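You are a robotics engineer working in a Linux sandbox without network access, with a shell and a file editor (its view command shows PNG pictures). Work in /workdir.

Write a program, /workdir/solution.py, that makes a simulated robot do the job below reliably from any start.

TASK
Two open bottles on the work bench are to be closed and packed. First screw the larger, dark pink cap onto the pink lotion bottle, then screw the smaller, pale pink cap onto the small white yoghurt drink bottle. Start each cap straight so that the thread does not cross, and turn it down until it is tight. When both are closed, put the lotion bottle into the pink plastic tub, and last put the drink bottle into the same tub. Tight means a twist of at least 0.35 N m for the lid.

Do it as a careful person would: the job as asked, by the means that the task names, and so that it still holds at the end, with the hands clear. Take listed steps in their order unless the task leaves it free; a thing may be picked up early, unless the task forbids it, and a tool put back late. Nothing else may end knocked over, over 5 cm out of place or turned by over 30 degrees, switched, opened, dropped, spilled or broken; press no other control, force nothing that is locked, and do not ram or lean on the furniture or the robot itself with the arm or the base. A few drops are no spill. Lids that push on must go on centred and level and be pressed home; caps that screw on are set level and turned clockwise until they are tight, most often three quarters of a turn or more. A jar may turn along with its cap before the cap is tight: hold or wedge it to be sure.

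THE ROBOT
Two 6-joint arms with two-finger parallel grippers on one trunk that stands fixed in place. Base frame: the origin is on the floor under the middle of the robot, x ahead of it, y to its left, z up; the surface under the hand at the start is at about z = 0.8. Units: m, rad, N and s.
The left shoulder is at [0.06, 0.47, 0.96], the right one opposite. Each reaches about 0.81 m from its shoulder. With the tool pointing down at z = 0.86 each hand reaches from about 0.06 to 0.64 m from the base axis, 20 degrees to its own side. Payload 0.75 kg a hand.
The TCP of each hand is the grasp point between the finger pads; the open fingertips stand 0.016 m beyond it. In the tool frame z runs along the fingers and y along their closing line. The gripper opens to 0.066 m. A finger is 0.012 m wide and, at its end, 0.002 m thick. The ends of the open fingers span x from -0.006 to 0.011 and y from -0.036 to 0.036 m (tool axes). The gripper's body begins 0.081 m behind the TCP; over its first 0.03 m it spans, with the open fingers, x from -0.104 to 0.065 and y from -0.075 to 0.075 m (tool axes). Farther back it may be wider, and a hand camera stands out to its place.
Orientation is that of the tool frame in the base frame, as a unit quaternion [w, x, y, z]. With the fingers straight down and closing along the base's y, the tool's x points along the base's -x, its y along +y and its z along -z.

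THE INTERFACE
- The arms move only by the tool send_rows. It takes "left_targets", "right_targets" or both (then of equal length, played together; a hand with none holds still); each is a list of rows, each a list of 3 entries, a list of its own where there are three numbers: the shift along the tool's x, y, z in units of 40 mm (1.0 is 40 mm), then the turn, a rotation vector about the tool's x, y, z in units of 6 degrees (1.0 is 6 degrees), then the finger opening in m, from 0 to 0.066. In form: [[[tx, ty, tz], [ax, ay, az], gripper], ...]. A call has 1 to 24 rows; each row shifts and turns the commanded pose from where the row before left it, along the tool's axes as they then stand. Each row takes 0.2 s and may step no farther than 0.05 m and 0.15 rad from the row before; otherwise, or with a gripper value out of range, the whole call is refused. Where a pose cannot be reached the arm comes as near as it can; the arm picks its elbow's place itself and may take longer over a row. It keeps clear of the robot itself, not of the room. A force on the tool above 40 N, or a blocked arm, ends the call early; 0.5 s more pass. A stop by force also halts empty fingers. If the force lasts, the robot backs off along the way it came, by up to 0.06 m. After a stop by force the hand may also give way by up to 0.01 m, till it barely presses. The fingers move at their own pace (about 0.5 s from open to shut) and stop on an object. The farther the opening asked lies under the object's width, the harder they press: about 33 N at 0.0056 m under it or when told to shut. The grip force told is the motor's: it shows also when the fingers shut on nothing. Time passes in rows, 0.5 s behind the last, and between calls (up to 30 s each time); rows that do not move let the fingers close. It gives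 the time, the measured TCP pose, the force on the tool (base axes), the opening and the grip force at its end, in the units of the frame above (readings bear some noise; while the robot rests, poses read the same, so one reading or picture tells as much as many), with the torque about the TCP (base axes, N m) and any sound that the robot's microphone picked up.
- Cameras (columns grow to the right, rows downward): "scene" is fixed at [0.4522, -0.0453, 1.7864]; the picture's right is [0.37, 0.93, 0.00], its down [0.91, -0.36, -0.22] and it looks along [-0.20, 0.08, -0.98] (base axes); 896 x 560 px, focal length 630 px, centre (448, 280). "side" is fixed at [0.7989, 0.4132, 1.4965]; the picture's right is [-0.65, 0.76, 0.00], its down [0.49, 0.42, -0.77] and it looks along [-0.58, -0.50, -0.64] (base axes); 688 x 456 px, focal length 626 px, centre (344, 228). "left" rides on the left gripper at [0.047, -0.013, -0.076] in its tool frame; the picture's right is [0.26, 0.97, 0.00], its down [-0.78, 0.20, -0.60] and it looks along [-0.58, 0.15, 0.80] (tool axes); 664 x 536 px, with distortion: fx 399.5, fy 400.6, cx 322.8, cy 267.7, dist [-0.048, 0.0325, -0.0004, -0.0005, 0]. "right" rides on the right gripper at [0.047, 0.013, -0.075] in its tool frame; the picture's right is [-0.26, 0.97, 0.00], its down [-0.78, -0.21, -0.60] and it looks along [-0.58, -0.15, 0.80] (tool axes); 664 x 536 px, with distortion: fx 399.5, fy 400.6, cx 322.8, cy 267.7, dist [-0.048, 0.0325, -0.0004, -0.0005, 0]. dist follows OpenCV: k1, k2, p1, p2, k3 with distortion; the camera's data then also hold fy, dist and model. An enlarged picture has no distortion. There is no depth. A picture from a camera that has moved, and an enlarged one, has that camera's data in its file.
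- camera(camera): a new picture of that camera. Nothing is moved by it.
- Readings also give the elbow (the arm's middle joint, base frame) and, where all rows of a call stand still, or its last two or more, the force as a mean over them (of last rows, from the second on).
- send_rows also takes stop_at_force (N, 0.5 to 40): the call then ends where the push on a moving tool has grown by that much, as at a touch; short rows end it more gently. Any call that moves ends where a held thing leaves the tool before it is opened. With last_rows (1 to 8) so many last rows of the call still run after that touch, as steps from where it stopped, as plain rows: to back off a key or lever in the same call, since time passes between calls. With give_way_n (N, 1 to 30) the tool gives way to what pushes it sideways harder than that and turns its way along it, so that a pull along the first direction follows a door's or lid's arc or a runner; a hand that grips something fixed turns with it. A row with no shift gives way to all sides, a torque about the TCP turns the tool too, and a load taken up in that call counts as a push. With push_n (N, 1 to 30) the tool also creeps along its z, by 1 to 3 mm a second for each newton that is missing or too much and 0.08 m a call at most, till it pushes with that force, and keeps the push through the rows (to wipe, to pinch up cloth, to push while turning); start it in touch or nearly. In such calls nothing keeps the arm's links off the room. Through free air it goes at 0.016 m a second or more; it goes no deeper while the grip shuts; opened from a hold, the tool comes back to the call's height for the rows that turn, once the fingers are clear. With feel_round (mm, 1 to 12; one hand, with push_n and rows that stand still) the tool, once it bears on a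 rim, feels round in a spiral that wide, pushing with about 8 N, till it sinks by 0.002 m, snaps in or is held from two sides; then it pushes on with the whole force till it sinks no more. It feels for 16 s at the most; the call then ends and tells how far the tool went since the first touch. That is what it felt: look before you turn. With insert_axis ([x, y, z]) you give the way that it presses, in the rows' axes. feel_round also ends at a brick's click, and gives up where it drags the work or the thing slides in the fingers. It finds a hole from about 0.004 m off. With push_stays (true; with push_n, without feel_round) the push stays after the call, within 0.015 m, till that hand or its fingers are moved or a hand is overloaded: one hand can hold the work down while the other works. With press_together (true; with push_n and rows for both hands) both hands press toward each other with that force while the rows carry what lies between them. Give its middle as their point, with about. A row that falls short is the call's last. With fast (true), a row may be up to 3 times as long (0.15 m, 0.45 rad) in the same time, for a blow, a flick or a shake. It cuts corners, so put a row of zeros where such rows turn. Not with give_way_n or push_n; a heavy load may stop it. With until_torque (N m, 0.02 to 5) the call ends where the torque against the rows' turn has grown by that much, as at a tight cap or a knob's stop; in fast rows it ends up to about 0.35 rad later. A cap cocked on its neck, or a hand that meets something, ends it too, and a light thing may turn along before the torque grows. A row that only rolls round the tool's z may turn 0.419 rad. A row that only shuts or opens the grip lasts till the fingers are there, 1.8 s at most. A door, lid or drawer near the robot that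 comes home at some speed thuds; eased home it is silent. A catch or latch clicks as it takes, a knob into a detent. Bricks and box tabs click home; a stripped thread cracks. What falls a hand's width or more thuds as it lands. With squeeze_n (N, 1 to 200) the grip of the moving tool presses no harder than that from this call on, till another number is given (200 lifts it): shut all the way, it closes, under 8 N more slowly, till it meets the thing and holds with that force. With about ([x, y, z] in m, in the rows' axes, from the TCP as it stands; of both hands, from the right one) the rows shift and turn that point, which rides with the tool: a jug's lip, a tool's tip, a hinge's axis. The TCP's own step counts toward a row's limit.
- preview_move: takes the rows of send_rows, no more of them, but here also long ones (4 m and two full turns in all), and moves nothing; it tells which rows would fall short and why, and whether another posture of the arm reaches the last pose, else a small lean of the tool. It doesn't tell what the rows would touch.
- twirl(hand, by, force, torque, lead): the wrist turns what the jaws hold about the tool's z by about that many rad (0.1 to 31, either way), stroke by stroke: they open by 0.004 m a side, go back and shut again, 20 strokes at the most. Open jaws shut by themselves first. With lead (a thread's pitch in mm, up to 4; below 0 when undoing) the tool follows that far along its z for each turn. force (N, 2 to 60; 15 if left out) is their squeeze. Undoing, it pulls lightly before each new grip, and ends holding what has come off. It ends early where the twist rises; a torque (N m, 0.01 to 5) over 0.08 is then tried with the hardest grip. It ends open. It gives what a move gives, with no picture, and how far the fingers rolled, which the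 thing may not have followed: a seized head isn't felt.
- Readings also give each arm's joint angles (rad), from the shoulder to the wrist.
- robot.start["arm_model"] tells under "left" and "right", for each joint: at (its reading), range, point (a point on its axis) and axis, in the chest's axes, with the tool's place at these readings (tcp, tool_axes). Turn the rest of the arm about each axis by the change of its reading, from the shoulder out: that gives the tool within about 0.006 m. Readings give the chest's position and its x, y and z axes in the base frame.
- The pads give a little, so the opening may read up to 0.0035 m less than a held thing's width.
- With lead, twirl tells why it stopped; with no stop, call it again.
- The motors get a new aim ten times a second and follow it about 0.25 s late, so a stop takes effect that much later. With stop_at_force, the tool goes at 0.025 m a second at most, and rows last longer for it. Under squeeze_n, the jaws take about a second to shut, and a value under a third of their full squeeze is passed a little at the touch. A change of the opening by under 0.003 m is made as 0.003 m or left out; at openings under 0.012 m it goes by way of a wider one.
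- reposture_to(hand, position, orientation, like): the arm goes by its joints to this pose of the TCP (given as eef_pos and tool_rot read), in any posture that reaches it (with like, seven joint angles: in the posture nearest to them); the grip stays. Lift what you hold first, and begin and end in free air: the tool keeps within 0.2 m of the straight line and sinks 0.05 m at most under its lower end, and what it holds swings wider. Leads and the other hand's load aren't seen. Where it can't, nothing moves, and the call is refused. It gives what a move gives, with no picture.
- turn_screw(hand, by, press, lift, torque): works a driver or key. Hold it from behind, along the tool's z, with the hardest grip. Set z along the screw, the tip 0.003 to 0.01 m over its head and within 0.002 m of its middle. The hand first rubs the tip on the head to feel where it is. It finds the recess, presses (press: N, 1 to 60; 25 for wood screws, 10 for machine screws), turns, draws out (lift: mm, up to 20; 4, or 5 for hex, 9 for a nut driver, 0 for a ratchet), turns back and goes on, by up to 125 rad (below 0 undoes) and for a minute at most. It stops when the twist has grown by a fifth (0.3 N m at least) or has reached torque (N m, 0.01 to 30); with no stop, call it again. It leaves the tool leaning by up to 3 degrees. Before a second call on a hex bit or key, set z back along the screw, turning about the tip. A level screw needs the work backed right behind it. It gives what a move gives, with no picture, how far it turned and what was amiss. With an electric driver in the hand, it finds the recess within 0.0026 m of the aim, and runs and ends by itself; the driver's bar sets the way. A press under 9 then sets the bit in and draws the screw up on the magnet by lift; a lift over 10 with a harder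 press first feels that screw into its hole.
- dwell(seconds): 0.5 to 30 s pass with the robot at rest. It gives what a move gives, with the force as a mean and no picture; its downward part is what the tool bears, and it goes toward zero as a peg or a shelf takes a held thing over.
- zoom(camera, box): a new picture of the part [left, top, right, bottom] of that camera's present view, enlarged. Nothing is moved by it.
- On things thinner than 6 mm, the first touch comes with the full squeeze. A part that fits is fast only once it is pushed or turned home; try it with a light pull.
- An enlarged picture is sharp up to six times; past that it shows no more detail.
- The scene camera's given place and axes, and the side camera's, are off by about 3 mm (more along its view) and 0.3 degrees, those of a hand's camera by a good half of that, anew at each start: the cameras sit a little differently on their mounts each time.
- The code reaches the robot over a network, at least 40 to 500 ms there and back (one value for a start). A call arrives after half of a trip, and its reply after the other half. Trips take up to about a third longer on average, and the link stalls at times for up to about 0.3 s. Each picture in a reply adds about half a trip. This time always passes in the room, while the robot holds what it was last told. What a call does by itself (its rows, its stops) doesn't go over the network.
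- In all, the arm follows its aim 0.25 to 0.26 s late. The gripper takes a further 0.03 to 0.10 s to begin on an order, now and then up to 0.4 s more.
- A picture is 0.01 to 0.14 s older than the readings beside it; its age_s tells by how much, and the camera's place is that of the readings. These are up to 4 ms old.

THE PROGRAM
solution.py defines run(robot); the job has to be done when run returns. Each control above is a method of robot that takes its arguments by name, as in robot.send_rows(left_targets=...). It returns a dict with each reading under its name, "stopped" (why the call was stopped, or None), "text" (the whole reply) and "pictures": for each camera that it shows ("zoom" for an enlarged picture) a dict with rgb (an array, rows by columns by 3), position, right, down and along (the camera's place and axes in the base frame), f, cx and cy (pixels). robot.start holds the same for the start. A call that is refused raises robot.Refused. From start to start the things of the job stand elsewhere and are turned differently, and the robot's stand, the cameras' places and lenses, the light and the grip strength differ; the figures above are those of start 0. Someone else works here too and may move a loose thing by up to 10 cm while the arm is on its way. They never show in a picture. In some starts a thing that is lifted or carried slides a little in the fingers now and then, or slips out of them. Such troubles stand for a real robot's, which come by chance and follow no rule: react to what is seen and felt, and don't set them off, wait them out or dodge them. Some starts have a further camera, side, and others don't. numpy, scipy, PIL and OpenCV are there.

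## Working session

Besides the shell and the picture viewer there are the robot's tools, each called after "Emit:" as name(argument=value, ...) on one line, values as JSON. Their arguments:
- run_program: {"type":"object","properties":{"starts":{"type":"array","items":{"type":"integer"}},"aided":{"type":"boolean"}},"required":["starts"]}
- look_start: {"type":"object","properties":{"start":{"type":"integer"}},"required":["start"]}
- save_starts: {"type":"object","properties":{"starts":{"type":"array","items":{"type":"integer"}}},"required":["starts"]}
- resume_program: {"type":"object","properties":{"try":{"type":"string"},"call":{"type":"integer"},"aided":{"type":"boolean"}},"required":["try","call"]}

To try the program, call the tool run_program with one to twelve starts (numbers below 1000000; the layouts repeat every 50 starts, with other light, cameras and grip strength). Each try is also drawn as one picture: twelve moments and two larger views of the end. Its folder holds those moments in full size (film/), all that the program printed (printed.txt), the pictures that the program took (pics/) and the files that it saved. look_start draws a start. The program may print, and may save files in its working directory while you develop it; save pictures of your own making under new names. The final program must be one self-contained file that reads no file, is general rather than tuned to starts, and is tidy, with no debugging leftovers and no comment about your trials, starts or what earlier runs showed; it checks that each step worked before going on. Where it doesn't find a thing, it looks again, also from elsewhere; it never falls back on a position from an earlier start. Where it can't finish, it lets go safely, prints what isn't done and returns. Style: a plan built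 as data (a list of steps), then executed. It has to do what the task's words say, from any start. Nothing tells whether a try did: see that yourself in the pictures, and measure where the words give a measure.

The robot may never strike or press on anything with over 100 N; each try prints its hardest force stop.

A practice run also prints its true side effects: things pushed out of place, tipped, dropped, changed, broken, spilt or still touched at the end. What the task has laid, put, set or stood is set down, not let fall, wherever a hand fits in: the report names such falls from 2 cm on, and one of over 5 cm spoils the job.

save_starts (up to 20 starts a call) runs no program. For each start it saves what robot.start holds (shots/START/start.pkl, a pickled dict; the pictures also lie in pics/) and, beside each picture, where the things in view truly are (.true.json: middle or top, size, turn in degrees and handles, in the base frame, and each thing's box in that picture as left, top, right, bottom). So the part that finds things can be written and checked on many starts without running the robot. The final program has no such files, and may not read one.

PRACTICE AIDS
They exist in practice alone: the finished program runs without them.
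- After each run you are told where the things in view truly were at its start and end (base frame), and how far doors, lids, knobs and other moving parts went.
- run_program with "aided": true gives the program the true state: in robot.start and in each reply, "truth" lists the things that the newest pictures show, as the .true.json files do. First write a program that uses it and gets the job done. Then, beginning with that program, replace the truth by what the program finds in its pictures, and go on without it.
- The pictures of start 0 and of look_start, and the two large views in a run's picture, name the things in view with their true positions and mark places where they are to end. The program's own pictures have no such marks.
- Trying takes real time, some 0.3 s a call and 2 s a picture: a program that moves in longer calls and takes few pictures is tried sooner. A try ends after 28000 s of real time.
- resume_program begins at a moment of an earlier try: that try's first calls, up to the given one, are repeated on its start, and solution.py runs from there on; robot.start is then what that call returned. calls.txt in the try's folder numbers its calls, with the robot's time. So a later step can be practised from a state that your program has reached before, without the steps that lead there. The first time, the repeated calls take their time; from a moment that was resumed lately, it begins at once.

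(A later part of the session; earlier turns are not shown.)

```bash
cd /workdir && ls && wc -l src/*.py dev.py && cat dev.py && cat src/10_geometry.py src/20_shapes.py
```

```text
__pycache__
a.txt
b.txt
build.sh
core.py
dbg.py
dev.py
h1.py
kin.py
lay.py
layouts.pkl
lib.py
mont.py
o1.py
o2.py
o3.py
o4.py
old
ov.py
p1.py
p2.py
p3.py
pics
runs
shots
show.py
solution.py
src
start0
truthlib.py
v
vis.py
  160 src/10_geometry.py
  249 src/20_shapes.py
  107 src/30_estimate.py
  243 src/40_vision.py
  120 src/50_arm.py
  104 src/60_world.py
  240 src/70_motion.py
  267 src/80_plan.py
  392 src/90_steps.py
   80 dev.py
 1962 total
"dev harness: counts calls, keeps overlays and checkpoints"
import core, pickle, os, cv2, time, traceback
from dbg import *
class Rec:
    def __init__(s,robot,n=0):
        s._r=robot; s.start=robot.start; s.Refused=robot.Refused; s.n=n; s.truth=robot.start.get('truth'); s.last=robot.start; s.pics=[]; s.verbose=False
    def __getattr__(s,name):
        f=getattr(s._r,name)
        def call(**k):
            r=f(**k); s.n+=1
            if r.get('truth'): s.truth=r['truth']
            if 'left_eef_pos' in r: s.last=r
            if r.get('stopped'): print(f'  [{s.n}] STOP',r['stopped'])
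            extra=[l for l in r.get('text','').split('\n') if l and not l.startswith(('left_','right_','time_s','chest','left joints','right joints'))]
            if extra and name not in('camera','zoom'): print(f'  [{s.n}] TEXT',' | '.join(extra)[:400])
            return r
        return call
def watch(rec):
    os.makedirs('ov',exist_ok=True)
    fa=core.Bench.follow_all; vo=core.Bench.view_of; se=core.Bench.search
    def view_of(b,name,pic):
        v=vo(b,name,pic); v.tag=f'{rec.n:03d}_{name}'; v.M={}; return v
    def note(v,M):
        v.M.update(M); cv2.imwrite(f'ov/{v.tag}.jpg',draw(v,v.M.values(),1,text=v.tag))
    def follow_all(b,v,*a,**k):
        M=fa(b,v,*a,**k); note(v,M); print(f'  {v.tag}',' '.join(f'{t.name[:3]}:{say(m)}' for t,m in M.items()),rel(b)); return M
    def search(b,v,t,*a,**k):
        m=se(b,v,t,*a,**k); note(v,{t:m}); print(f'  {v.tag} search {t.name} {say(m)}',t.pose()[:3,3]*1000 if m else ''); return m
    core.Bench.view_of=view_of; core.Bench.follow_all=follow_all; core.Bench.search=search
def save(b,name,extra=None):
    r=b.robot; b.robot=None; pickle.dump((b,r.n,extra),open(f'ck_{name}.pkl','wb')); b.robot=r; print(f'CHECKPOINT {name} call {r.n}')
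def load(robot,run,name):
    b,n,extra=pickle.load(open(glob.glob(f'/workdir/runs/{run}*/ck_{name}.pkl')[0],'rb')); b.robot=Rec(robot,n); watch(b.robot); return b,extra
def fresh(robot):
    rec=Rec(robot); watch(rec); return core.Bench(rec)
def err(a,b): s=step_between(b,a); return np.r_[s[:3]*1000,np.degrees(s[3:])]
def truth(b,*names):
    for t in b.robot.truth or []:
        if any(n in t['name'] for n in names) and 'centre' in t: print('   TRUE',{k:v for k,v in t.items() if k not in('box',)})
def tr(b,*names):
    out=[]
    for t in b.robot.truth or []:
        if 'centre' in t and 'size' in t and any(n in t['name'] for n in names):
            if t['name']=='lid' and t['foot_top_z'][0]<0.83 and len(names)>1: continue
            ex={k:v for k,v in t.items() if k not in('box','name','centre','size','yaw','tilt','foot_top_z')}
            out.append(f"{t['name'][:3]} {t['centre'][0]*1e3:.0f},{t['centre'][1]*1e3:.0f},{t['foot_top_z'][0]*1e3:.0f} y{t['yaw']:.0f} t{t['tilt']} {ex or ''}")
    return ' | '.join(out)

def rel(b):
    "estimated and true place of a cap over its bottle"
    out=''
    for c in core.CLOSURES:
        bot,cap=b.things[c.bottle],b.things[c.cap]
        if bot.place is None or cap.place is None or b.carrier(bot) is None: continue
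        e=(cap.pose()[:3,3]-outward(bot.pose(),UP*bot.shape.height))*1e3
        if np.abs(e).max()>70: continue
        T=[t for t in b.robot.truth or [] if 'centre' in t and 'size' in t]
        tb=[t for t in T if t['name'].startswith('lot' if c.bottle[0]=='l' else 'yog')]; tc=[t for t in T if t['name']=='lid' and (max(t['size'])>0.036)==(c.bottle[0]=='l')]
        out+=f' est {e.round(1)} t{np.degrees(core.cap_on_neck(bot,cap)[1]):.1f} bt{np.degrees(tilt_of(bot.pose())):.1f}'
        if tb and tc: out+=f" true {(np.array([*tc[0]['centre'][:2],tc[0]['foot_top_z'][0]])-[*tb[0]['centre'][:2],tb[0]['foot_top_z'][0]+bot.shape.height])*1e3} ct{tc[0]['tilt']} bt{tb[0]['tilt']} bz{tb[0]['foot_top_z'][0]*1e3:.0f}"
    return out

def play(b,stop_at=None):
    "run the plan without recovery"
    try:
        while True:
            step=next((s for s in core.PLAN if not s.done(b,s.closure)),None)
            if step is None or step.text==stop_at: break
            print('=== STEP',step.text,'t',b.robot.last['time_s']); save(b,step.text.replace(' ','_'))
            step.action(b,step.closure)
        print('END',tr(b,'lid','yog','lot','tub'))
    except Exception: traceback.print_exc(file=sys.stdout)
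_wind=core.wind
def wind(b,arm):
    ro=core.Bench.roll; T=[]
    def roll(b,*a,**k): r=ro(b,*a,**k); T.append(f'{arm.moment[2]*100:.0f}/{b.other(arm).moment[2]*100:.0f}'); return r
    core.Bench.roll=roll
    try: return _wind(b,arm)
    finally: core.Bench.roll=ro; print('  WIND',' '.join(T))
core.wind=wind
"""Screw the caps onto the lotion bottle and the drink bottle, then pack both into the tub.

The things are found by laying their known outlines over the edges in the pictures. One estimate
holds their places together with the errors of the arms' readings and of the cameras, so that each
picture also tells where the hand truly is. The job itself is the list PLAN at the end of the file.
Lengths are in metres, except in the tables of shapes, which are in millimetres.
"""
import itertools
from contextlib import contextmanager
from dataclasses import dataclass

import cv2
import numpy as np
from scipy.spatial.transform import Rotation

BENCH = 0.8
STAND_TOP, STAND_FRONT = 0.832, 0.2
UP = np.array([0.0, 0.0, 1.0])
SIDE = {"left": 1.0, "right": -1.0}


class Trouble(Exception):
    """A step has not worked, and has to be tried anew or given up."""


# ---------------------------------------------------------------- frames

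def unit(vectors):
    vectors = np.asarray(vectors, float)
    return vectors / np.maximum(np.linalg.norm(vectors, axis=-1, keepdims=True), 1e-12)


def turned(rotation_vector):
    return cv2.Rodrigues(np.asarray(rotation_vector, float))[0]


def turn_of(axes):
    return Rotation.from_matrix(axes).as_rotvec()


def about_y(angle):
    c, s = np.cos(angle), np.sin(angle)
    return np.array([[c, 0, s], [0, 1, 0], [-s, 0, c]])


def about_z(angle):
    c, s = np.cos(angle), np.sin(angle)
    return np.array([[c, -s, 0], [s, c, 0], [0, 0, 1]])


def wrapped(angle):
    return (angle + np.pi) % (2 * np.pi) - np.pi


def frame(position=(0, 0, 0), axes=np.eye(3)):
    pose = np.eye(4)
    pose[:3, :3], pose[:3, 3] = axes, position
    return pose


def inverse(pose):
    return frame(-pose[:3, 3] @ pose[:3, :3], pose[:3, :3].T)


def outward(pose, points):
    """Points given in a frame, as its parent sees them."""
    return points @ pose[:3, :3].T + pose[:3, 3]


def inward(pose, points):
    """Points given in a frame's parent, as the frame sees them."""
    return (points - pose[:3, 3]) @ pose[:3, :3]


def moved(pose, step):
    """The pose shifted by step[:3] and turned about its own origin by step[3:], in outer axes."""
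    step = np.r_[step, np.zeros(6 - len(step))]
    return frame(pose[:3, 3] + step[:3], turned(step[3:]) @ pose[:3, :3])


def step_between(start, end):
    return np.r_[end[:3, 3] - start[:3, 3], turn_of(end[:3, :3] @ start[:3, :3].T)]


def lever(offset):
    """Carries a small motion over to a point that lies at this offset on the same body."""
    x, y, z = offset
    matrix = np.eye(6)
    matrix[:3, 3:] = [[0, z, -y], [-z, 0, x], [y, -x, 0]]
    return matrix


def tilt_of(pose):
    return np.arccos(np.clip(pose[2, 2], -1, 1))


def pointing(heading, lean, roll=0.0):
    """Tool axes that lean from straight down toward a heading; at roll 0 the camera is below."""
    return about_z(heading) @ about_y(np.pi - lean) @ about_z(roll)


# ---------------------------------------------------------------- the arm's joints

UPPER_ARM, ARM_BEND, FOREARM, HAND_LENGTH = 0.30585, 0.19595, 0.3, 0.1998
JOINT_LOW = np.array([-2.95, -1.75, 0.1, -2.95, -1.77, -2.95])
JOINT_HIGH = np.array([2.95, 1.17, 3.0, 2.95, 2.12, 2.95])
PARKED = np.array([0.1, -0.4, 1.5, 0.0, 1.7, 0.0])
SHOULDER, ROLL = np.eye(6)[[1, 5]]


def shoulder_of(hand):
    return np.array([0.06, 0.47 * SIDE[hand], 0.96])


def links(hand, joints):
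    """The tool's pose, and a point on each joint's axis with that axis."""
    mirror = -SIDE[hand]
    shoulder, waist = shoulder_of(hand), about_z(mirror * joints[0])
    elbow = shoulder + waist @ about_y(joints[1] + ARM_BEND)[:, 2] * UPPER_ARM
    forearm = waist @ about_y(joints[1] + joints[2]) @ about_z(mirror * joints[3])
    wrist = elbow + forearm[:, 2] * FOREARM
    axes = forearm @ about_y(joints[4]) @ about_z(mirror * joints[5])
    return (frame(wrist + axes[:, 2] * HAND_LENGTH, axes),
            np.array([shoulder, shoulder, elbow, wrist, wrist, wrist]),
            np.array([mirror * UP, waist[:, 1], waist[:, 1], mirror * forearm[:, 2],
                      forearm[:, 1], mirror * axes[:, 2]]))


def joint_motions(hand, joints, point):
    """How each joint moves and turns a point that rides with the tool, one column a joint."""
    _, pivots, axes = links(hand, joints)
    return np.c_[np.cross(axes, point - pivots), axes].T


def wrist_reach(hand, pose):
    return np.linalg.norm(pose[:3, 3] - pose[:3, 2] * HAND_LENGTH - shoulder_of(hand))


def joints_for(hand, pose, like=PARKED):
    """The joint angles nearest to `like` that give this pose, or None if it is out of reach."""
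    mirror, reach = -SIDE[hand], wrist_reach(hand, pose)
    if not 0.15 < reach < UPPER_ARM + FOREARM - 0.002:
        return None
    x, y, z = pose[:3, 3] - pose[:3, 2] * HAND_LENGTH - shoulder_of(hand)
    heading, slope = np.arctan2(y, x), np.arctan2(np.hypot(x, y), z)
    upper = slope - np.arccos((reach**2 + UPPER_ARM**2 - FOREARM**2) / (2 * reach * UPPER_ARM))
    fore = slope + np.arccos((reach**2 + FOREARM**2 - UPPER_ARM**2) / (2 * reach * FOREARM))
    rest = (about_z(heading) @ about_y(fore)).T @ pose[:3, :3]
    choices = [np.array([mirror * heading, upper - ARM_BEND, fore - upper + ARM_BEND,
                         mirror * np.arctan2(flip * rest[1, 2], flip * rest[0, 2]),
                         flip * np.arccos(np.clip(rest[2, 2], -1, 1)),
                         mirror * np.arctan2(flip * rest[2, 1], -flip * rest[2, 0])])
               for flip in (1, -1)]
    return min(choices, key=lambda joints: abs(joints[3] - like[3]))


def within_limits(joints, margin=0.0):
    return joints is not None and bool(np.all((joints > JOINT_LOW + margin) & (joints < JOINT_HIGH - margin)))


# ---------------------------------------------------------------- shapes

# The way in which the colour changes along an edge's normal, in the channels of a View:
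# (not wooden, pink, bright). An outline takes its kind from what lies behind it.
ANY, TO_WOOD = (0, 0, 0), (-0.6, -1, 0)
PINKER, PALER, BRIGHTER, DARKER = (0, 1, 0), (0, -1, 0), (0, 0, 1), (0, 0, -1)
CIRCLE = np.linspace(-np.pi, np.pi, 120, endpoint=False)


def edge_table(points, normals, change, line):
    """Rows of: point, normal of the plane through edge and eye, colour change, number of the line."""
    return np.c_[points, normals, np.tile((*change, line), (len(points), 1))]


def on_circle(radius, height, angles):
    return np.stack(np.broadcast_arrays(radius * np.cos(angles), radius * np.sin(angles), height), -1)


def corner(radius, height, rounding, first, last):
    angles = np.radians(np.linspace(first, last, 8))
    return list(zip(radius + rounding * np.cos(angles), height + rounding * np.sin(angles)))


class Round:
    """A turned shape that stands on its origin.

    profile: (radius, height) from the foot up. rings: (radius, height, colour change upward), where
    TO_WOOD stands for a sharp end of the shape. paint: (radius, height, least and most pink).
    """

    def __init__(self, profile, rings, paint):
        self.profile = np.array(profile, float) / 1000
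        self.radius, self.height = self.profile.max(0)
        self.rings = [(radius / 1000, height / 1000, change) for radius, height, change in rings]
        self.paint = np.array(paint, float) / (1000, 1000, 1, 1)
        run = np.r_[0, np.cumsum(np.linalg.norm(np.diff(self.profile, axis=0), axis=1))]
        fine = np.stack([np.interp(np.arange(0, run[-1], 0.0004), run, c) for c in self.profile.T], 1)
        self.surface = np.c_[fine, unit(np.gradient(fine, axis=0)[:, ::-1] * (1, -1))]

    def distance(self, points):
        height = points[..., 2]
        side = np.hypot(points[..., 0], points[..., 1]) - np.interp(height, *self.profile.T[::-1])
        end = np.abs(height - self.height / 2) - self.height / 2
        return np.hypot(np.maximum(side, 0), np.maximum(end, 0)) + np.minimum(np.maximum(side, end), 0)

    def hull(self):
        heights = np.linspace(0, self.height, int(self.height / 0.012) + 2)[:, None]
        return on_circle(np.interp(heights, *self.profile.T[::-1]), heights, CIRCLE[::8]).reshape(-1, 3)

    def open_to(self, points, eye):
        along = unit(eye - points)[:, None] * np.geomspace(0.0015, 0.13, 20)[:, None]
        return self.distance(points[:, None] + along).min(1) > -0.0004

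    def skin(self, eye):
        rows = np.repeat(self.paint, 20, 0)
        points = on_circle(rows[:, 0], rows[:, 1], np.tile(CIRCLE[::6], len(self.paint)))
        return np.c_[points, rows[:, 2:]][self.open_to(points, eye)]

    def silhouette(self, eye):
        """Where the line of sight grazes the surface."""
        radius, height, out, up = self.surface.T
        fixed, swing = out * radius + up * (height - eye[2]), out * np.hypot(eye[0], eye[1])
        rows = np.flatnonzero(np.abs(fixed) < 0.999 * np.abs(swing))
        angles = np.arccos(fixed[rows] / swing[rows])
        facing = fixed[:, None] - swing[:, None] * np.cos(CIRCLE)
        row, column = np.nonzero(facing[:-1] * facing[1:] < 0)
        rows = np.r_[rows, rows, row + facing[row, column] / (facing[row, column] - facing[row + 1, column])]
        angles = np.r_[angles, -angles, CIRCLE[column]] + np.arctan2(eye[1], eye[0])
        radius, height, out, up = (np.interp(rows, np.arange(len(c)), c) for c in self.surface.T)
        return edge_table(on_circle(radius, height, angles), unit(on_circle(out, up, angles)), TO_WOOD, 0)

    def edges(self, eye):
        spokes = on_circle(1.0, 0.0, CIRCLE)
        tables = [self.silhouette(eye)]
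        for line, (radius, height, change) in enumerate(self.rings, 1):
            points = on_circle(radius, height, CIRCLE)
            normals = unit(np.cross(points - eye, np.cross(UP, spokes)))
            normals *= np.sign(normals[:, 2:])
            front = (unit(eye - points) * spokes).sum(1)
            if change == TO_WOOD:
                normals *= np.sign((normals * spokes).sum(1))[:, None]
                shown = (front < 0) == ((height > self.height / 2) == (eye[2] > height))
            else:
                shown = front > 0.25
            tables.append(edge_table(points, normals, change, line)[shown])
        table = np.vstack(tables)
        table = table[self.open_to(table[:, :3], eye)]
        behind = unit(table[:, :3] - eye)[:, None] * np.geomspace(0.0015, 0.13, 20)[:, None]
        on_itself = self.distance((table[:, :3] + 0.0007 * table[:, 3:6])[:, None] + behind).min(1) < 0
        table[on_itself & (table[:, 6] != 0), 6:9] = ANY
        return table[~(on_itself & (table[:, 9] == 0))]


class Tub:
    """An open box with rounded corners and sloping walls that stands on its origin."""

    height, floor, wall, radius = 0.152, 0.004, 0.003, 0.102
    foot, top = np.array([0.0775, 0.0425, 0.015]), np.array([0.0925, 0.0575, 0.0238])
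    pink = (0.4, 0.9)

    def section(self, height):
        """Where the corners' centres lie at a height, and their radius."""
        sizes = self.foot + (self.top - self.foot) * np.clip(np.asarray(height)[..., None] / self.height, 0, 1)
        return sizes[..., :2] - sizes[..., 2:], sizes[..., 2]

    def beside(self, points):
        """How far points lie outside the walls' outer face."""
        half, rounding = self.section(points[..., 2])
        gap = np.abs(points[..., :2]) - half
        return np.linalg.norm(np.maximum(gap, 0), axis=-1) + np.minimum(gap.max(-1), 0) - rounding

    def distance(self, points):
        side = np.abs(self.beside(points) + self.wall / 2) - self.wall / 2
        over = points[..., 2] - self.height
        return np.where(over > 0, np.hypot(np.maximum(side, 0), over), side)

    def loop(self, height, inset=0.0):
        """Points round the wall at a height, and the level outward direction at each."""
        half, rounding = self.section(height)
        points, spokes = [], []
        for quarter, sign in enumerate(np.array([(1, 1), (-1, 1), (-1, -1), (1, -1)])):
            out = on_circle(1.0, 0.0, (quarter + np.linspace(0, 1, 9)) * np.pi / 2)
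            bend = np.r_[half * sign, height] + out * (rounding - inset)
            run = np.cross(UP, out[-1]) * 2 * half[quarter % 2]
            share = np.linspace(0, 1, 20 if quarter % 2 else 36)[1:-1, None]
            points += [bend, bend[-1] + share * run]
            spokes += [out, np.tile(out[-1], (len(share), 1))]
        return np.vstack(points), np.vstack(spokes)

    def hull(self):
        return np.vstack([self.loop(height)[0][::3] for height in (0, self.height)])

    def skin(self, eye):
        points = np.vstack([self.loop(height, 0.008)[0][::6] for height in (0.02, self.height - 0.01)])
        return np.c_[points, np.tile(self.pink, (len(points), 1))]

    def edges(self, eye):
        (rim, spokes), foot = self.loop(self.height), self.loop(0.002)[0]
        tangents = np.cross(UP, spokes)
        faces = unit(np.cross(tangents, rim - foot))
        front = ((eye - rim) * faces).sum(1) > 0
        upper = ~front if eye[2] > self.height else front

        def line(points, away, shown, change, number):
            normals = unit(np.cross(points - eye, tangents))
            normals *= np.sign((normals * away).sum(1))[:, None]
            return edge_table(points, normals, change, number)[shown]

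        tables = [line(rim, rim - foot, upper, TO_WOOD, 0), line(foot, foot - rim, front, TO_WOOD, 1)]
        if eye[2] > self.height:
            tables.append(line(self.loop(self.height, self.wall)[0], spokes, front, BRIGHTER, 2))
        for i in np.flatnonzero(front != np.roll(front, 1)):
            points = foot[i] + np.linspace(0.1, 0.9, 30)[:, None] * (rim[i] - foot[i])
            normal = unit(np.cross(rim[i] - eye, rim[i] - foot[i]))
            tables.append(edge_table(points, np.tile(normal * np.sign(normal @ spokes[i]), (30, 1)), TO_WOOD, 3))
        return np.vstack(tables)


LOTION = Round(
    corner(21, 4, 4, -90, 0) + [(25, 17.9), (25.25, 18), (25.25, 68), (25, 68.1), (25, 77), (24.7, 80), (23.5, 82.6),
                                (21.4, 85), (19.1, 87.4), (16.8, 90.3), (16, 92), (16, 93.7), (18.5, 93.9),
                                (18.8, 95), (18.5, 96.2), (16, 96.4), (16, 116)],
    rings=[(16, 116, TO_WOOD), (14.85, 116.5, DARKER), (25.25, 68, PALER), (25.3, 64.5, PINKER),
           (25.25, 21.5, PALER), (25.3, 18, PINKER), (16, 96.3, PALER), (18.7, 94, PINKER)],
    paint=[(25, 73, 0.15, 0.35), (21.4, 85, 0.15, 0.35), (17.5, 96.3, 0.35, 1.1), (16, 108, 0.15, 0.4)])
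DRINK = Round(
    corner(19, 4, 4, -90, 0) + [(23.3, 5), (23.3, 22), (22.8, 27), (21.3, 33), (20.6, 38), (20.65, 42), (21.7, 48),
                                (23.15, 55), (23.3, 57), (23.3, 68.5), (22.8, 69), (22.1, 72), (19.95, 77),
                                (15, 88), (14.1, 90.5), (14, 92), (14, 103)],
    rings=[(14, 102.9, TO_WOOD), (14, 102.9, DARKER), (23.3, 68.7, PALER), (23.3, 5, PINKER)],
    paint=[(20, 77, -0.05, 0.13), (16.8, 84, -0.05, 0.13), (14, 97, -0.05, 0.17)])
BIG_CAP = Round(
    [(19.2, 0), (19, 18.5)] + corner(17.8, 18.8, 1.2, 0, 90),
    rings=[(19.1, 0.3, TO_WOOD), (18.55, 19.4, BRIGHTER)],
    paint=[(6, 20, 0.55, 1.5), (15, 20, 0.55, 1.5), (19.1, 10, 0.55, 1.5)])
SMALL_CAP = Round(
    [(16.85, 0), (16.75, 4)] + corner(14.2, 7.8, 2.2, 0, 90),
    rings=[(16.85, 0.15, TO_WOOD), (15.5, 9.4, BRIGHTER)],
    paint=[(5, 10, 0.33, 0.7), (12, 10, 0.33, 0.7), (16.75, 4, 0.33, 0.7)])
TUB = Tub()
TUB_RIM = TUB.loop(TUB.height, TUB.wall)[0]

# The hand as tapering blocks in the tool frame: two cuts (z, least x, most x, least y, most y) each.
# A finger's y counts outward from half the opening. The right hand is the left one's mirror image.
FINGER_BLOCKS = [((15.7, -1.5, 8.5, 0, 2), (-22, -16, 16.1, 3, 18.2)),
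                 ((-22, -16, 16.1, 3, 18.2), (-50, -28, 22, 5, 28)),
                 ((-50, -28, 22, 5, 28), (-80, -28, 22, 5, 28))]
PALM_BLOCKS = [((-80, -32, 22, -75, 75), (-98, -32, 22, -75, 75)),
               ((-98, -40, 14, -24, 24), (-138, -40, 14, -24, 24)),
               ((-97, -117, -40, -22, 22), (-140, -117, -40, -22, 22)),
               ((-72, 36, 65, -26, -2), (-95, 22, 65, -26, 0)),
               ((-138, -32, 32, -32, 32), (-225, -32, 32, -32, 32))]
FINGER_CORNERS = np.array([(-1.44, -0.07, 15.7), (8.5, -0.07, 15.7), (8.5, 1.9, 15.7), (-1.44, 1.9, 15.7),
                           (-14.7, 3.54, -22), (15, 3, -22), (16.1, 18.2, -22), (-16, 17, -22)]) / 1000
FINGERTIP, EMPTY, FULL_OPENING, LINK_RADIUS = 0.0157, 0.02, 0.066, 0.04


def block_points(block, spacing=10):
    """Points all over the faces of a block."""
    near, far = np.array(block, float)
    sizes = (far[2] - far[1], far[4] - far[3], near[0] - far[0])
    u, v, w = (c.ravel() for c in np.meshgrid(*(np.linspace(0, 1, int(size / spacing) + 2) for size in sizes)))
    z, x0, x1, y0, y1 = (near + w[:, None] * (far - near)).T
    on_face = (u % 1 == 0) | (v % 1 == 0) | (w % 1 == 0)
    return np.c_[x0 + u * (x1 - x0), y0 + v * (y1 - y0), z][on_face] / 1000


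FINGER_PARTS = [block_points(block) for block in FINGER_BLOCKS]
PALM_PARTS = [block_points(block) for block in PALM_BLOCKS]


class Hand:
    """The gripper's shape in the tool frame, at some opening."""

    def __init__(self, hand, opening):
        self.mirror, self.opening = np.array([1, SIDE[hand], 1]), opening
        self.parts = ([self.finger(part, side) for part in FINGER_PARTS for side in (1, -1)]
                      + [part * self.mirror for part in PALM_PARTS])

    def finger(self, points, side):
        return (points + (0, self.opening / 2, 0)) * (1, side, 1)

    def hull(self):
        return np.vstack(self.parts)

    def distance(self, points):
        x, y, z = np.moveaxis(points * self.mirror * 1000, -1, 0)
        nearest = np.inf
        for blocks, across in ((FINGER_BLOCKS, np.abs(y) - self.opening * 500), (PALM_BLOCKS, y)):
            for near, far in blocks:
                x0, x1, y0, y1 = (np.interp(z, (far[0], near[0]), (far[i], near[i])) for i in range(1, 5))
                gaps = np.maximum([x0 - x, y0 - across, far[0] - z], [x - x1, across - y1, z - near[0]])
                nearest = np.minimum(nearest, np.linalg.norm(np.maximum(gaps, 0), axis=0) + np.minimum(gaps.max(0), 0))
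        return nearest / 1000

    def edges(self, eye):
        """The outlines of the two fingers' ends."""
        tables = []
        for side, i, j in itertools.product((1, -1), range(4), (0, 1)):
            corners = self.finger(FINGER_CORNERS, side)
            start, end = corners[i], corners[(i + 1) % 4 if j else i + 4]
            normal = unit(np.cross(start - eye, end - eye))
            normal *= np.sign(normal @ (start - corners.mean(0)))
            if ((corners - start) @ normal).max() < 1e-5:
                points = np.linspace(start, end, int(np.linalg.norm(end - start) / 0.001) + 1)[1:-1]
                tables.append(edge_table(points, np.tile(normal, (len(points), 1)), BRIGHTER, 0))
        return np.vstack(tables)
```

```bash
cd /workdir && cat src/30_estimate.py src/40_vision.py
```

```text
# ---------------------------------------------------------------- what is where, and how surely

def spreads(shift, turn):
    """A covariance of pose from standard deviations of shift (m) and turn (degrees)."""
    return np.diag(np.r_[np.broadcast_to(shift, 3), np.radians(np.broadcast_to(turn, 3))] ** 2)


FIXED_CAMERA_ERROR = spreads(0.004, 0.35)
HAND_CAMERA_ERROR = spreads(0.0015, 0.15)
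JOINT_ERROR = np.diag([0.015, 0.02, 0.025, 0.06, 0.06, 0.1]) ** 2
TOOL_SLACK = spreads(0.0018, (0.5, 0.5, 0.8))
OUTLINE_ERROR = spreads(0.00015, 0.15)
ON_BENCH = spreads((0.05, 0.05, 0.0002), (0.05, 0.05, 8))
SET_DOWN = spreads((0.004, 0.004, 0.0002), 0.05)
NUDGED = spreads((0.002, 0.002, 0), (0, 0, 1))
IN_FINGERS = spreads((0.001, 0.0004, 0.001), (0.7, 1.5, 1.5))
ON_NECK = spreads((0.0003, 0.0003, 0.002), (1.5, 1.5, 0.1))


class Body:
    """A frame with an estimated place in its parent, or in the room if it has none."""

    def __init__(self, estimate, name, shape=None, parent=None, place=None, error=ON_BENCH):
        self.name, self.shape, self.parent, self.place = name, shape, parent, place
        self.estimate, self.span, self.play = estimate, estimate.enrol(self, error), NUDGED

    def placed(self):
        return self.place is not None and (self.parent is None or self.parent.placed())

    def pose(self):
        return self.parent.pose() @ self.place if self.parent else self.place

    def motions(self, point):
        """How each estimated error moves and turns a point of this body."""
        matrix = self.parent.motions(point) if self.parent else np.zeros((6, len(self.estimate.covariance)))
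        axes = self.parent.pose()[:3, :3] if self.parent else np.eye(3)
        matrix[:, self.span] = lever(point - self.pose()[:3, 3]) @ np.kron(np.eye(2), axes)
        return matrix

    def nudge(self, step):
        if self.place is not None:
            self.place = moved(self.place, step)

    def settle(self, parent, place, error, play=NUDGED):
        """Start afresh with a new parent and place; play is how far the body may stray from it unseen."""
        self.parent, self.place, self.play = parent, place, play
        self.estimate.fade(self, 0.0, error)


class Joints(Body):
    """An arm's end by its joint readings, whose errors are estimated."""

    def __init__(self, estimate, hand):
        super().__init__(estimate, hand + " joints", place=frame(), error=JOINT_ERROR)
        self.hand, self.read, self.offsets = hand, PARKED, np.zeros(6)

    def pose(self):
        return links(self.hand, self.read + self.offsets)[0]

    def motions(self, point):
        matrix = np.zeros((6, len(self.estimate.covariance)))
        matrix[:, self.span] = joint_motions(self.hand, self.read + self.offsets, point)
        return matrix

    def nudge(self, step):
        self.offsets = self.offsets + step


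class Estimate:
    """A Kalman filter over the errors of all bodies."""

    def __init__(self):
        self.bodies, self.covariance = [], np.zeros((0, 0))

    def enrol(self, body, error):
        self.bodies.append(body)
        self.covariance = np.pad(self.covariance, (0, 6))
        self.covariance[-6:, -6:] = error
        return slice(6 * len(self.bodies) - 6, 6 * len(self.bodies))

    def fade(self, body, kept, added):
        self.covariance[body.span] *= kept
        self.covariance[:, body.span] *= kept
        self.covariance[body.span, body.span] += added

    def relative(self, thing, camera):
        """How the errors move a thing as a camera sees it, and the covariance of that motion."""
        pose = thing.pose()
        motions = thing.motions(pose[:3, 3]) - camera.motions(pose[:3, 3])
        from_top = lever(-pose[:3, 2] * getattr(thing.shape, "height", 0.0))
        return motions, motions @ self.covariance @ motions.T + from_top @ OUTLINE_ERROR @ from_top.T

    def correct(self, thing, camera, seen, remaining):
        """Take in that the camera sees the thing at a pose, with the covariance that remains."""
        seen = inverse(camera.pose()) @ seen
        motions, expected = self.relative(thing, camera)
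        gain = self.covariance @ motions.T @ np.linalg.inv(expected)
        total = np.zeros(len(gain))
        for _ in range(4):
            step = gain @ (step_between(thing.pose(), camera.pose() @ seen) + motions @ total) - total
            total += step
            for body in self.bodies:
                body.nudge(step[body.span])
        self.covariance -= gain @ (expected - remaining) @ gain.T
        self.covariance = (self.covariance + self.covariance.T) / 2


# ---------------------------------------------------------------- pictures

# From relative changes of red, green and blue to the channels: not wooden, pink, bright.
CHANNELS = np.array([(0, -3, 3), (1, -2, 1), (1 / 3, 1 / 3, 1 / 3)], np.float32).T
BLACK = 15.0
CLEAR_BENCH = np.array([(0.25, -0.3), (0.6, 0.22)])


def camera_pose(picture):
    axes = np.array([picture["right"], picture["down"], picture["along"]], float).T
    return frame(picture["position"], Rotation.from_matrix(axes).as_matrix())


def sample(image, pixels):
    flat = pixels.reshape(-1, 2).astype(np.float32)
    padded = np.pad(flat, ((0, -len(flat) % 1024), (0, 0))).reshape(-1, 1024, 2)
    values = cv2.remap(image, padded, None, cv2.INTER_LINEAR, borderMode=cv2.BORDER_REPLICATE)
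    return values.reshape(-1, *image.shape[2:])[:len(flat)].reshape(*pixels.shape[:-1], *image.shape[2:])


class View:
    """One picture, with the body of the camera that took it."""

    def __init__(self, picture, camera, wood):
        self.camera, self.pose = camera, camera.pose()
        self.focal = np.array([picture["f"], picture.get("fy", picture["f"])])
        self.centre = np.array([picture["cx"], picture["cy"]]) - 0.5
        self.lens = np.array(picture.get("dist", np.zeros(5)), float)
        self.colours = cv2.GaussianBlur(picture["rgb"].astype(np.float32), (0, 0), 0.7) + BLACK
        self.size = np.array(self.colours.shape[1::-1])
        self.robot_range = np.full(self.colours.shape[:2], 99, np.float32)
        self.wood = self.bench_colour(wood)
        self.channels = np.log(self.colours / self.wood) @ CHANNELS
        self.smoothed = {}

    @property
    def eye(self):
        return self.pose[:3, 3]

    def project(self, points):
        """Pixels of points; those beside or behind the camera land far outside the picture."""
        ahead = inward(self.pose, points)
        flat = ahead[..., :2] / np.maximum(ahead[..., 2:], 1e-4)
        if self.lens.any():
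            k1, k2, p1, p2, k3 = self.lens
            x, y = np.moveaxis(np.clip(flat, -1.6, 1.6), -1, 0)
            r2 = x * x + y * y
            scale = 1 + r2 * (k1 + r2 * (k2 + r2 * k3))
            flat = np.stack([x * scale + 2 * p1 * x * y + p2 * (r2 + 2 * x * x),
                             y * scale + p1 * (r2 + 2 * y * y) + 2 * p2 * x * y], -1)
        return np.where(ahead[..., 2:] > 1e-4, np.clip(flat * self.focal + self.centre, -9999, 9999), -9999)

    def holds(self, pixels):
        return ((pixels > 2) & (pixels < self.size - 3)).all(-1)

    def bench_colour(self, otherwise):
        x, y = np.meshgrid(*(np.arange(low, high, 0.008) for low, high in CLEAR_BENCH.T))
        pixels = self.project(np.c_[x.ravel(), y.ravel(), np.full(x.size, BENCH)])
        red, green, blue = (colours := sample(self.colours, pixels)).T
        woody = self.holds(pixels) & (red > 0.95 * green) & (red < 1.45 * green) & (blue < 0.92 * green) & (green > 80)
        return np.median(colours[woody], 0) if woody.sum() > 100 else otherwise

    def cover(self, points, margin):
        """Mark a convex part of the robot, with a margin in metres."""
        ahead = inward(self.pose, points)
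        points = points[np.abs(ahead[:, :2]).max(1) < 1.5 * ahead[:, 2]]
        if len(points) > 2:
            nearest = np.linalg.norm(points - self.eye, axis=1)
            hull = cv2.convexHull(self.project(points).round().astype(np.int32))
            layer = np.zeros(self.robot_range.shape, np.uint8)
            cv2.fillConvexPoly(layer, hull, 1)
            cv2.polylines(layer, [hull], True, 1, int(min(2 * margin * self.focal[0] / nearest.mean(), 200)) + 1)
            self.robot_range[layer > 0] = np.minimum(self.robot_range[layer > 0], nearest.min())

    def slopes(self, blur):
        """The channels' rates of change to the right and downward, over about `blur` pixels."""
        if blur not in self.smoothed:
            smooth = cv2.GaussianBlur(self.channels, (0, 0), 0.7 * blur)
            self.smoothed[blur] = [cv2.Sobel(smooth, cv2.CV_32F, *way) * blur / 3 for way in ((1, 0), (0, 1))]
        return self.smoothed[blur]


def crossed(thing, points, directions):
    """Which rays from the points pass through a thing."""
    pose, shape = thing.pose(), thing.shape
    size = np.hypot(shape.radius, shape.height / 2)
    to_middle = outward(pose, UP * shape.height / 2) - points
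    run = (to_middle * directions).sum(1)
    near = (np.linalg.norm(to_middle - run[:, None] * directions, axis=1) < size) & (run > -size)
    runs = np.maximum(run[near, None] + np.linspace(-size, size, 48), 0.003)
    along = points[near, None] + directions[near, None] * runs[..., None]
    near[near] = shape.distance(inward(pose, along)).min(1) < size / 48
    return near


class Outline:
    """The edges of a shape at a pose that a view should show, given the other things."""

    def __init__(self, view, shape, pose, others, most=240):
        table = shape.edges(inward(pose, view.eye))
        pixels = view.project(outward(pose, table[:, :3]))
        gap = max(2.0, 4 * np.ptp(np.clip(pixels, 0, view.size), axis=0).max() / most)
        table = table[np.unique(np.c_[pixels // gap, table[:, 9]], axis=0, return_index=True)[1]]
        points, normals, change = outward(pose, table[:, :3]), table[:, 3:6] @ pose[:3, :3].T, table[:, 6:9]
        pixels, rays = view.project(points), unit(points - view.eye)
        ranges = np.linalg.norm(points - view.eye, axis=1)
        robot = sample(view.robot_range, pixels.round())
        shown = view.holds(pixels) & (robot > ranges + 0.003)
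        landing = (points + rays * ((BENCH - points[:, 2:]) / np.minimum(rays[:, 2:], -1e-6)))[:, :2]
        on_wood = (robot > 9) & ((landing > CLEAR_BENCH[0]) & (landing < CLEAR_BENCH[1])).all(1)
        for other in others:
            shown &= ~crossed(other, points, -rays)
            on_wood &= ~crossed(other, points, rays)
        change[(change[:, 0] != 0) & ~on_wood] = ANY
        self.share = shown.mean()
        self.points, self.normals, self.change, self.pixels, self.ranges, rays = (
            a[shown] for a in (points, normals, change, pixels, ranges, rays))
        across = unit(view.project(self.points + 1e-4 * np.cross(self.normals, rays)) - self.pixels)[:, ::-1] * (1, -1)
        scale = ((view.project(self.points + 1e-5 * self.normals) - self.pixels) * across).sum(1) / 1e-5
        self.across, self.scale = across * np.sign(scale)[:, None], np.abs(scale)

    def __len__(self):
        return len(self.points)

    def response(self, slope):
        """How strongly changes of colour, one row an edge point, are of the kind expected."""
        expected = (slope * self.change[:, None]).sum(-1)
        return np.where(self.change.any(1)[:, None], expected, np.linalg.norm(slope * (0.7, 0.7, 0.7), axis=-1))

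    def measure(self, view, reach):
        """How many pixels from each point the likeliest edge lies, and its strength."""
        offsets = np.arange(-np.ceil(2.5 * reach) - 2, np.ceil(2.5 * reach) + 2.1, 0.5)
        lines = self.pixels[:, None] + self.across[:, None] * offsets[:, None]
        along = (self.across[:, ::-1] * (1, -1))[:, None]
        colours = sum(sample(view.colours, lines + shift * along) for shift in (-1.5, 0, 1.5))
        strength = self.response((colours[:, 4:] - colours[:, :-4]) / colours.mean(1, keepdims=True) @ CHANNELS)
        lines, offsets = lines[:, 3:-3], offsets[3:-3]
        before, here, after = strength[:, :-2], strength[:, 1:-1], strength[:, 2:]
        usable = view.holds(lines) & (sample(view.robot_range, lines.round()) > self.ranges[:, None] + 0.003)
        merit = ((here >= before) & (here > after) & usable) * np.sqrt(np.maximum(here, 0))
        best = (np.arange(len(self)), (merit * np.exp(-0.35 * (offsets / reach) ** 2)).argmax(1))
        bend = np.minimum(before - 2 * here + after, -1e-6)[best]
        found = merit[best] > 0
        return (offsets[best[1]] + 0.25 * (before - after)[best] / bend) * found, here[best] * found


def paint_fits(view, skin, pixels):
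    """From 0 to 1: how well the colour at each pixel suits the skin point that it stands for."""
    figure, pink, _ = np.moveaxis(sample(view.channels, pixels), -1, 0)
    beyond = np.maximum(np.maximum(skin[:, 3:4] - pink, pink - skin[:, 4:5]), 0)
    return np.exp(-(beyond / 0.12) ** 2) * np.clip(figure / 0.25, 0, 1)


def shown_skin(view, shape, pose, others):
    skin = shape.skin(inward(pose, view.eye))
    skin[:, :3] = points = outward(pose, skin[:, :3])
    pixels = view.project(points)
    shown = view.holds(pixels) & (sample(view.robot_range, pixels.round()) > np.linalg.norm(points - view.eye, axis=1))
    for other in others:
        shown &= ~crossed(other, points, unit(view.eye - points))
    return skin[shown]


def promise(view, shape, pose, others, steps, blur):
    """A rough score for each of many small steps from a pose."""
    outline, skin = Outline(view, shape, pose, others, most=70), shown_skin(view, shape, pose, others)
    if len(outline) < 8:
        return np.zeros(len(steps))

    def pixels_of(points):
        return view.project(points[:, None] + steps[:, :3] + np.cross(steps[:, 3:], (points - pose[:3, 3])[:, None]))

    pixels = pixels_of(outline.points)
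    slope = sum(sample(image, pixels) * outline.across[:, None, i:i + 1] for i, image in enumerate(view.slopes(blur)))
    score = (np.clip(outline.response(slope) / 0.3, -0.2, 1) * view.holds(pixels)).mean(0)
    skin = skin[::len(skin) // 24 + 1]
    return score * (0.3 + 0.7 * paint_fits(view, skin, pixels_of(skin[:, :3])).mean(0)) if len(skin) else score


@dataclass
class Match:
    """A shape laid over a view: its pose and covariance, and how well it fits."""
    pose: np.ndarray
    covariance: np.ndarray
    outline: Outline
    fit: float = 0.0
    paint: float = 0.0

    @property
    def in_view(self):
        return len(self.outline) >= 20 and self.outline.share > 0.15

    @property
    def good(self):
        return self.in_view and self.fit > 0.5 and self.paint > 0.5


def refine(view, shape, pose, others, expected, covariance, reach):
    """Draw a shape from a first pose onto the edges, held back toward the pose expected."""
    stiffness = np.linalg.inv(covariance)
    for reach in np.r_[np.geomspace(reach, 1.5, int(2.5 * np.log(reach))), 1.2, 1.2]:
        outline = Outline(view, shape, pose, others)
        if len(outline) < 8:
            return Match(pose, covariance, outline)
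        gaps, strengths = outline.measure(view, reach)
        rows = outline.scale[:, None] * np.c_[outline.normals, np.cross(outline.points - pose[:3, 3], outline.normals)]
        noise = np.hypot(0.4 * reach, 0.00015 * outline.scale)
        trust = np.clip(strengths / 0.15, 0, 1) ** 2 * min(1, 25 / len(outline)) / noise**2
        pull, step = stiffness @ step_between(pose, expected), np.zeros(6)
        for _ in range(5):
            weights = trust / (1 + ((gaps - rows @ step) / (1.5 * noise)) ** 2) ** 2
            information = rows.T @ (rows * weights[:, None]) + stiffness
            step = np.linalg.solve(information, rows.T @ (weights * gaps) + pull)
        pose = moved(pose, step)
    outline.hits = (strengths > 0.05) & (np.abs(gaps - rows @ step) < 1.5 * noise)
    outline.gaps, outline.strengths = gaps - rows @ step, strengths
    skin = shown_skin(view, shape, pose, others) if hasattr(shape, "skin") else []
    paint = paint_fits(view, skin, view.project(skin[:, None, :3])).mean() if len(skin) > 3 else 1.0
    return Match(pose, np.linalg.inv(information), outline, outline.hits.mean(), paint)


def match_near(view, shape, expected, covariance, others):
    """Find a shape within the covariance of the pose expected."""
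    middle = outward(expected, UP * shape.height / 2)
    ray, distance = unit(middle - view.eye), np.linalg.norm(middle - view.eye)
    sideways = unit(np.cross(ray, view.pose[:3, 1]))
    size, scale = np.hypot(shape.radius, shape.height / 2), view.focal[0] / distance
    to_pixels = scale * np.array([[*sideways, 0, 0, 0], [*np.cross(ray, sideways), 0, 0, 0], [0, 0, 0, *ray * size / 2]])
    to_pixels = to_pixels @ lever(middle - expected[:3, 3])
    spread = to_pixels @ covariance @ to_pixels.T
    sigmas = np.sqrt(np.diag(spread))
    if sigmas.max() < 1.5:
        return refine(view, shape, expected, others, expected, covariance, 3)
    blur = int(np.clip(max(scale * shape.radius / 8, sigmas.max() / 12), 2, 6))
    counts = np.minimum(3.5 * sigmas // blur, (40, 40, 3))
    grid = blur * np.stack(np.meshgrid(*(np.arange(-n, n + 1) for n in counts)), -1).reshape(-1, 3)
    scaled = grid @ np.linalg.inv(spread)
    surprise = (scaled * grid).sum(1)
    steps, surprise = (scaled @ to_pixels @ covariance)[surprise < 16], surprise[surprise < 16]
    best = (promise(view, shape, expected, others, steps, blur) - 0.005 * surprise).argmax()
    return refine(view, shape, moved(expected, steps[best]), others, expected, covariance, 1.5 * blur + 2)
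```

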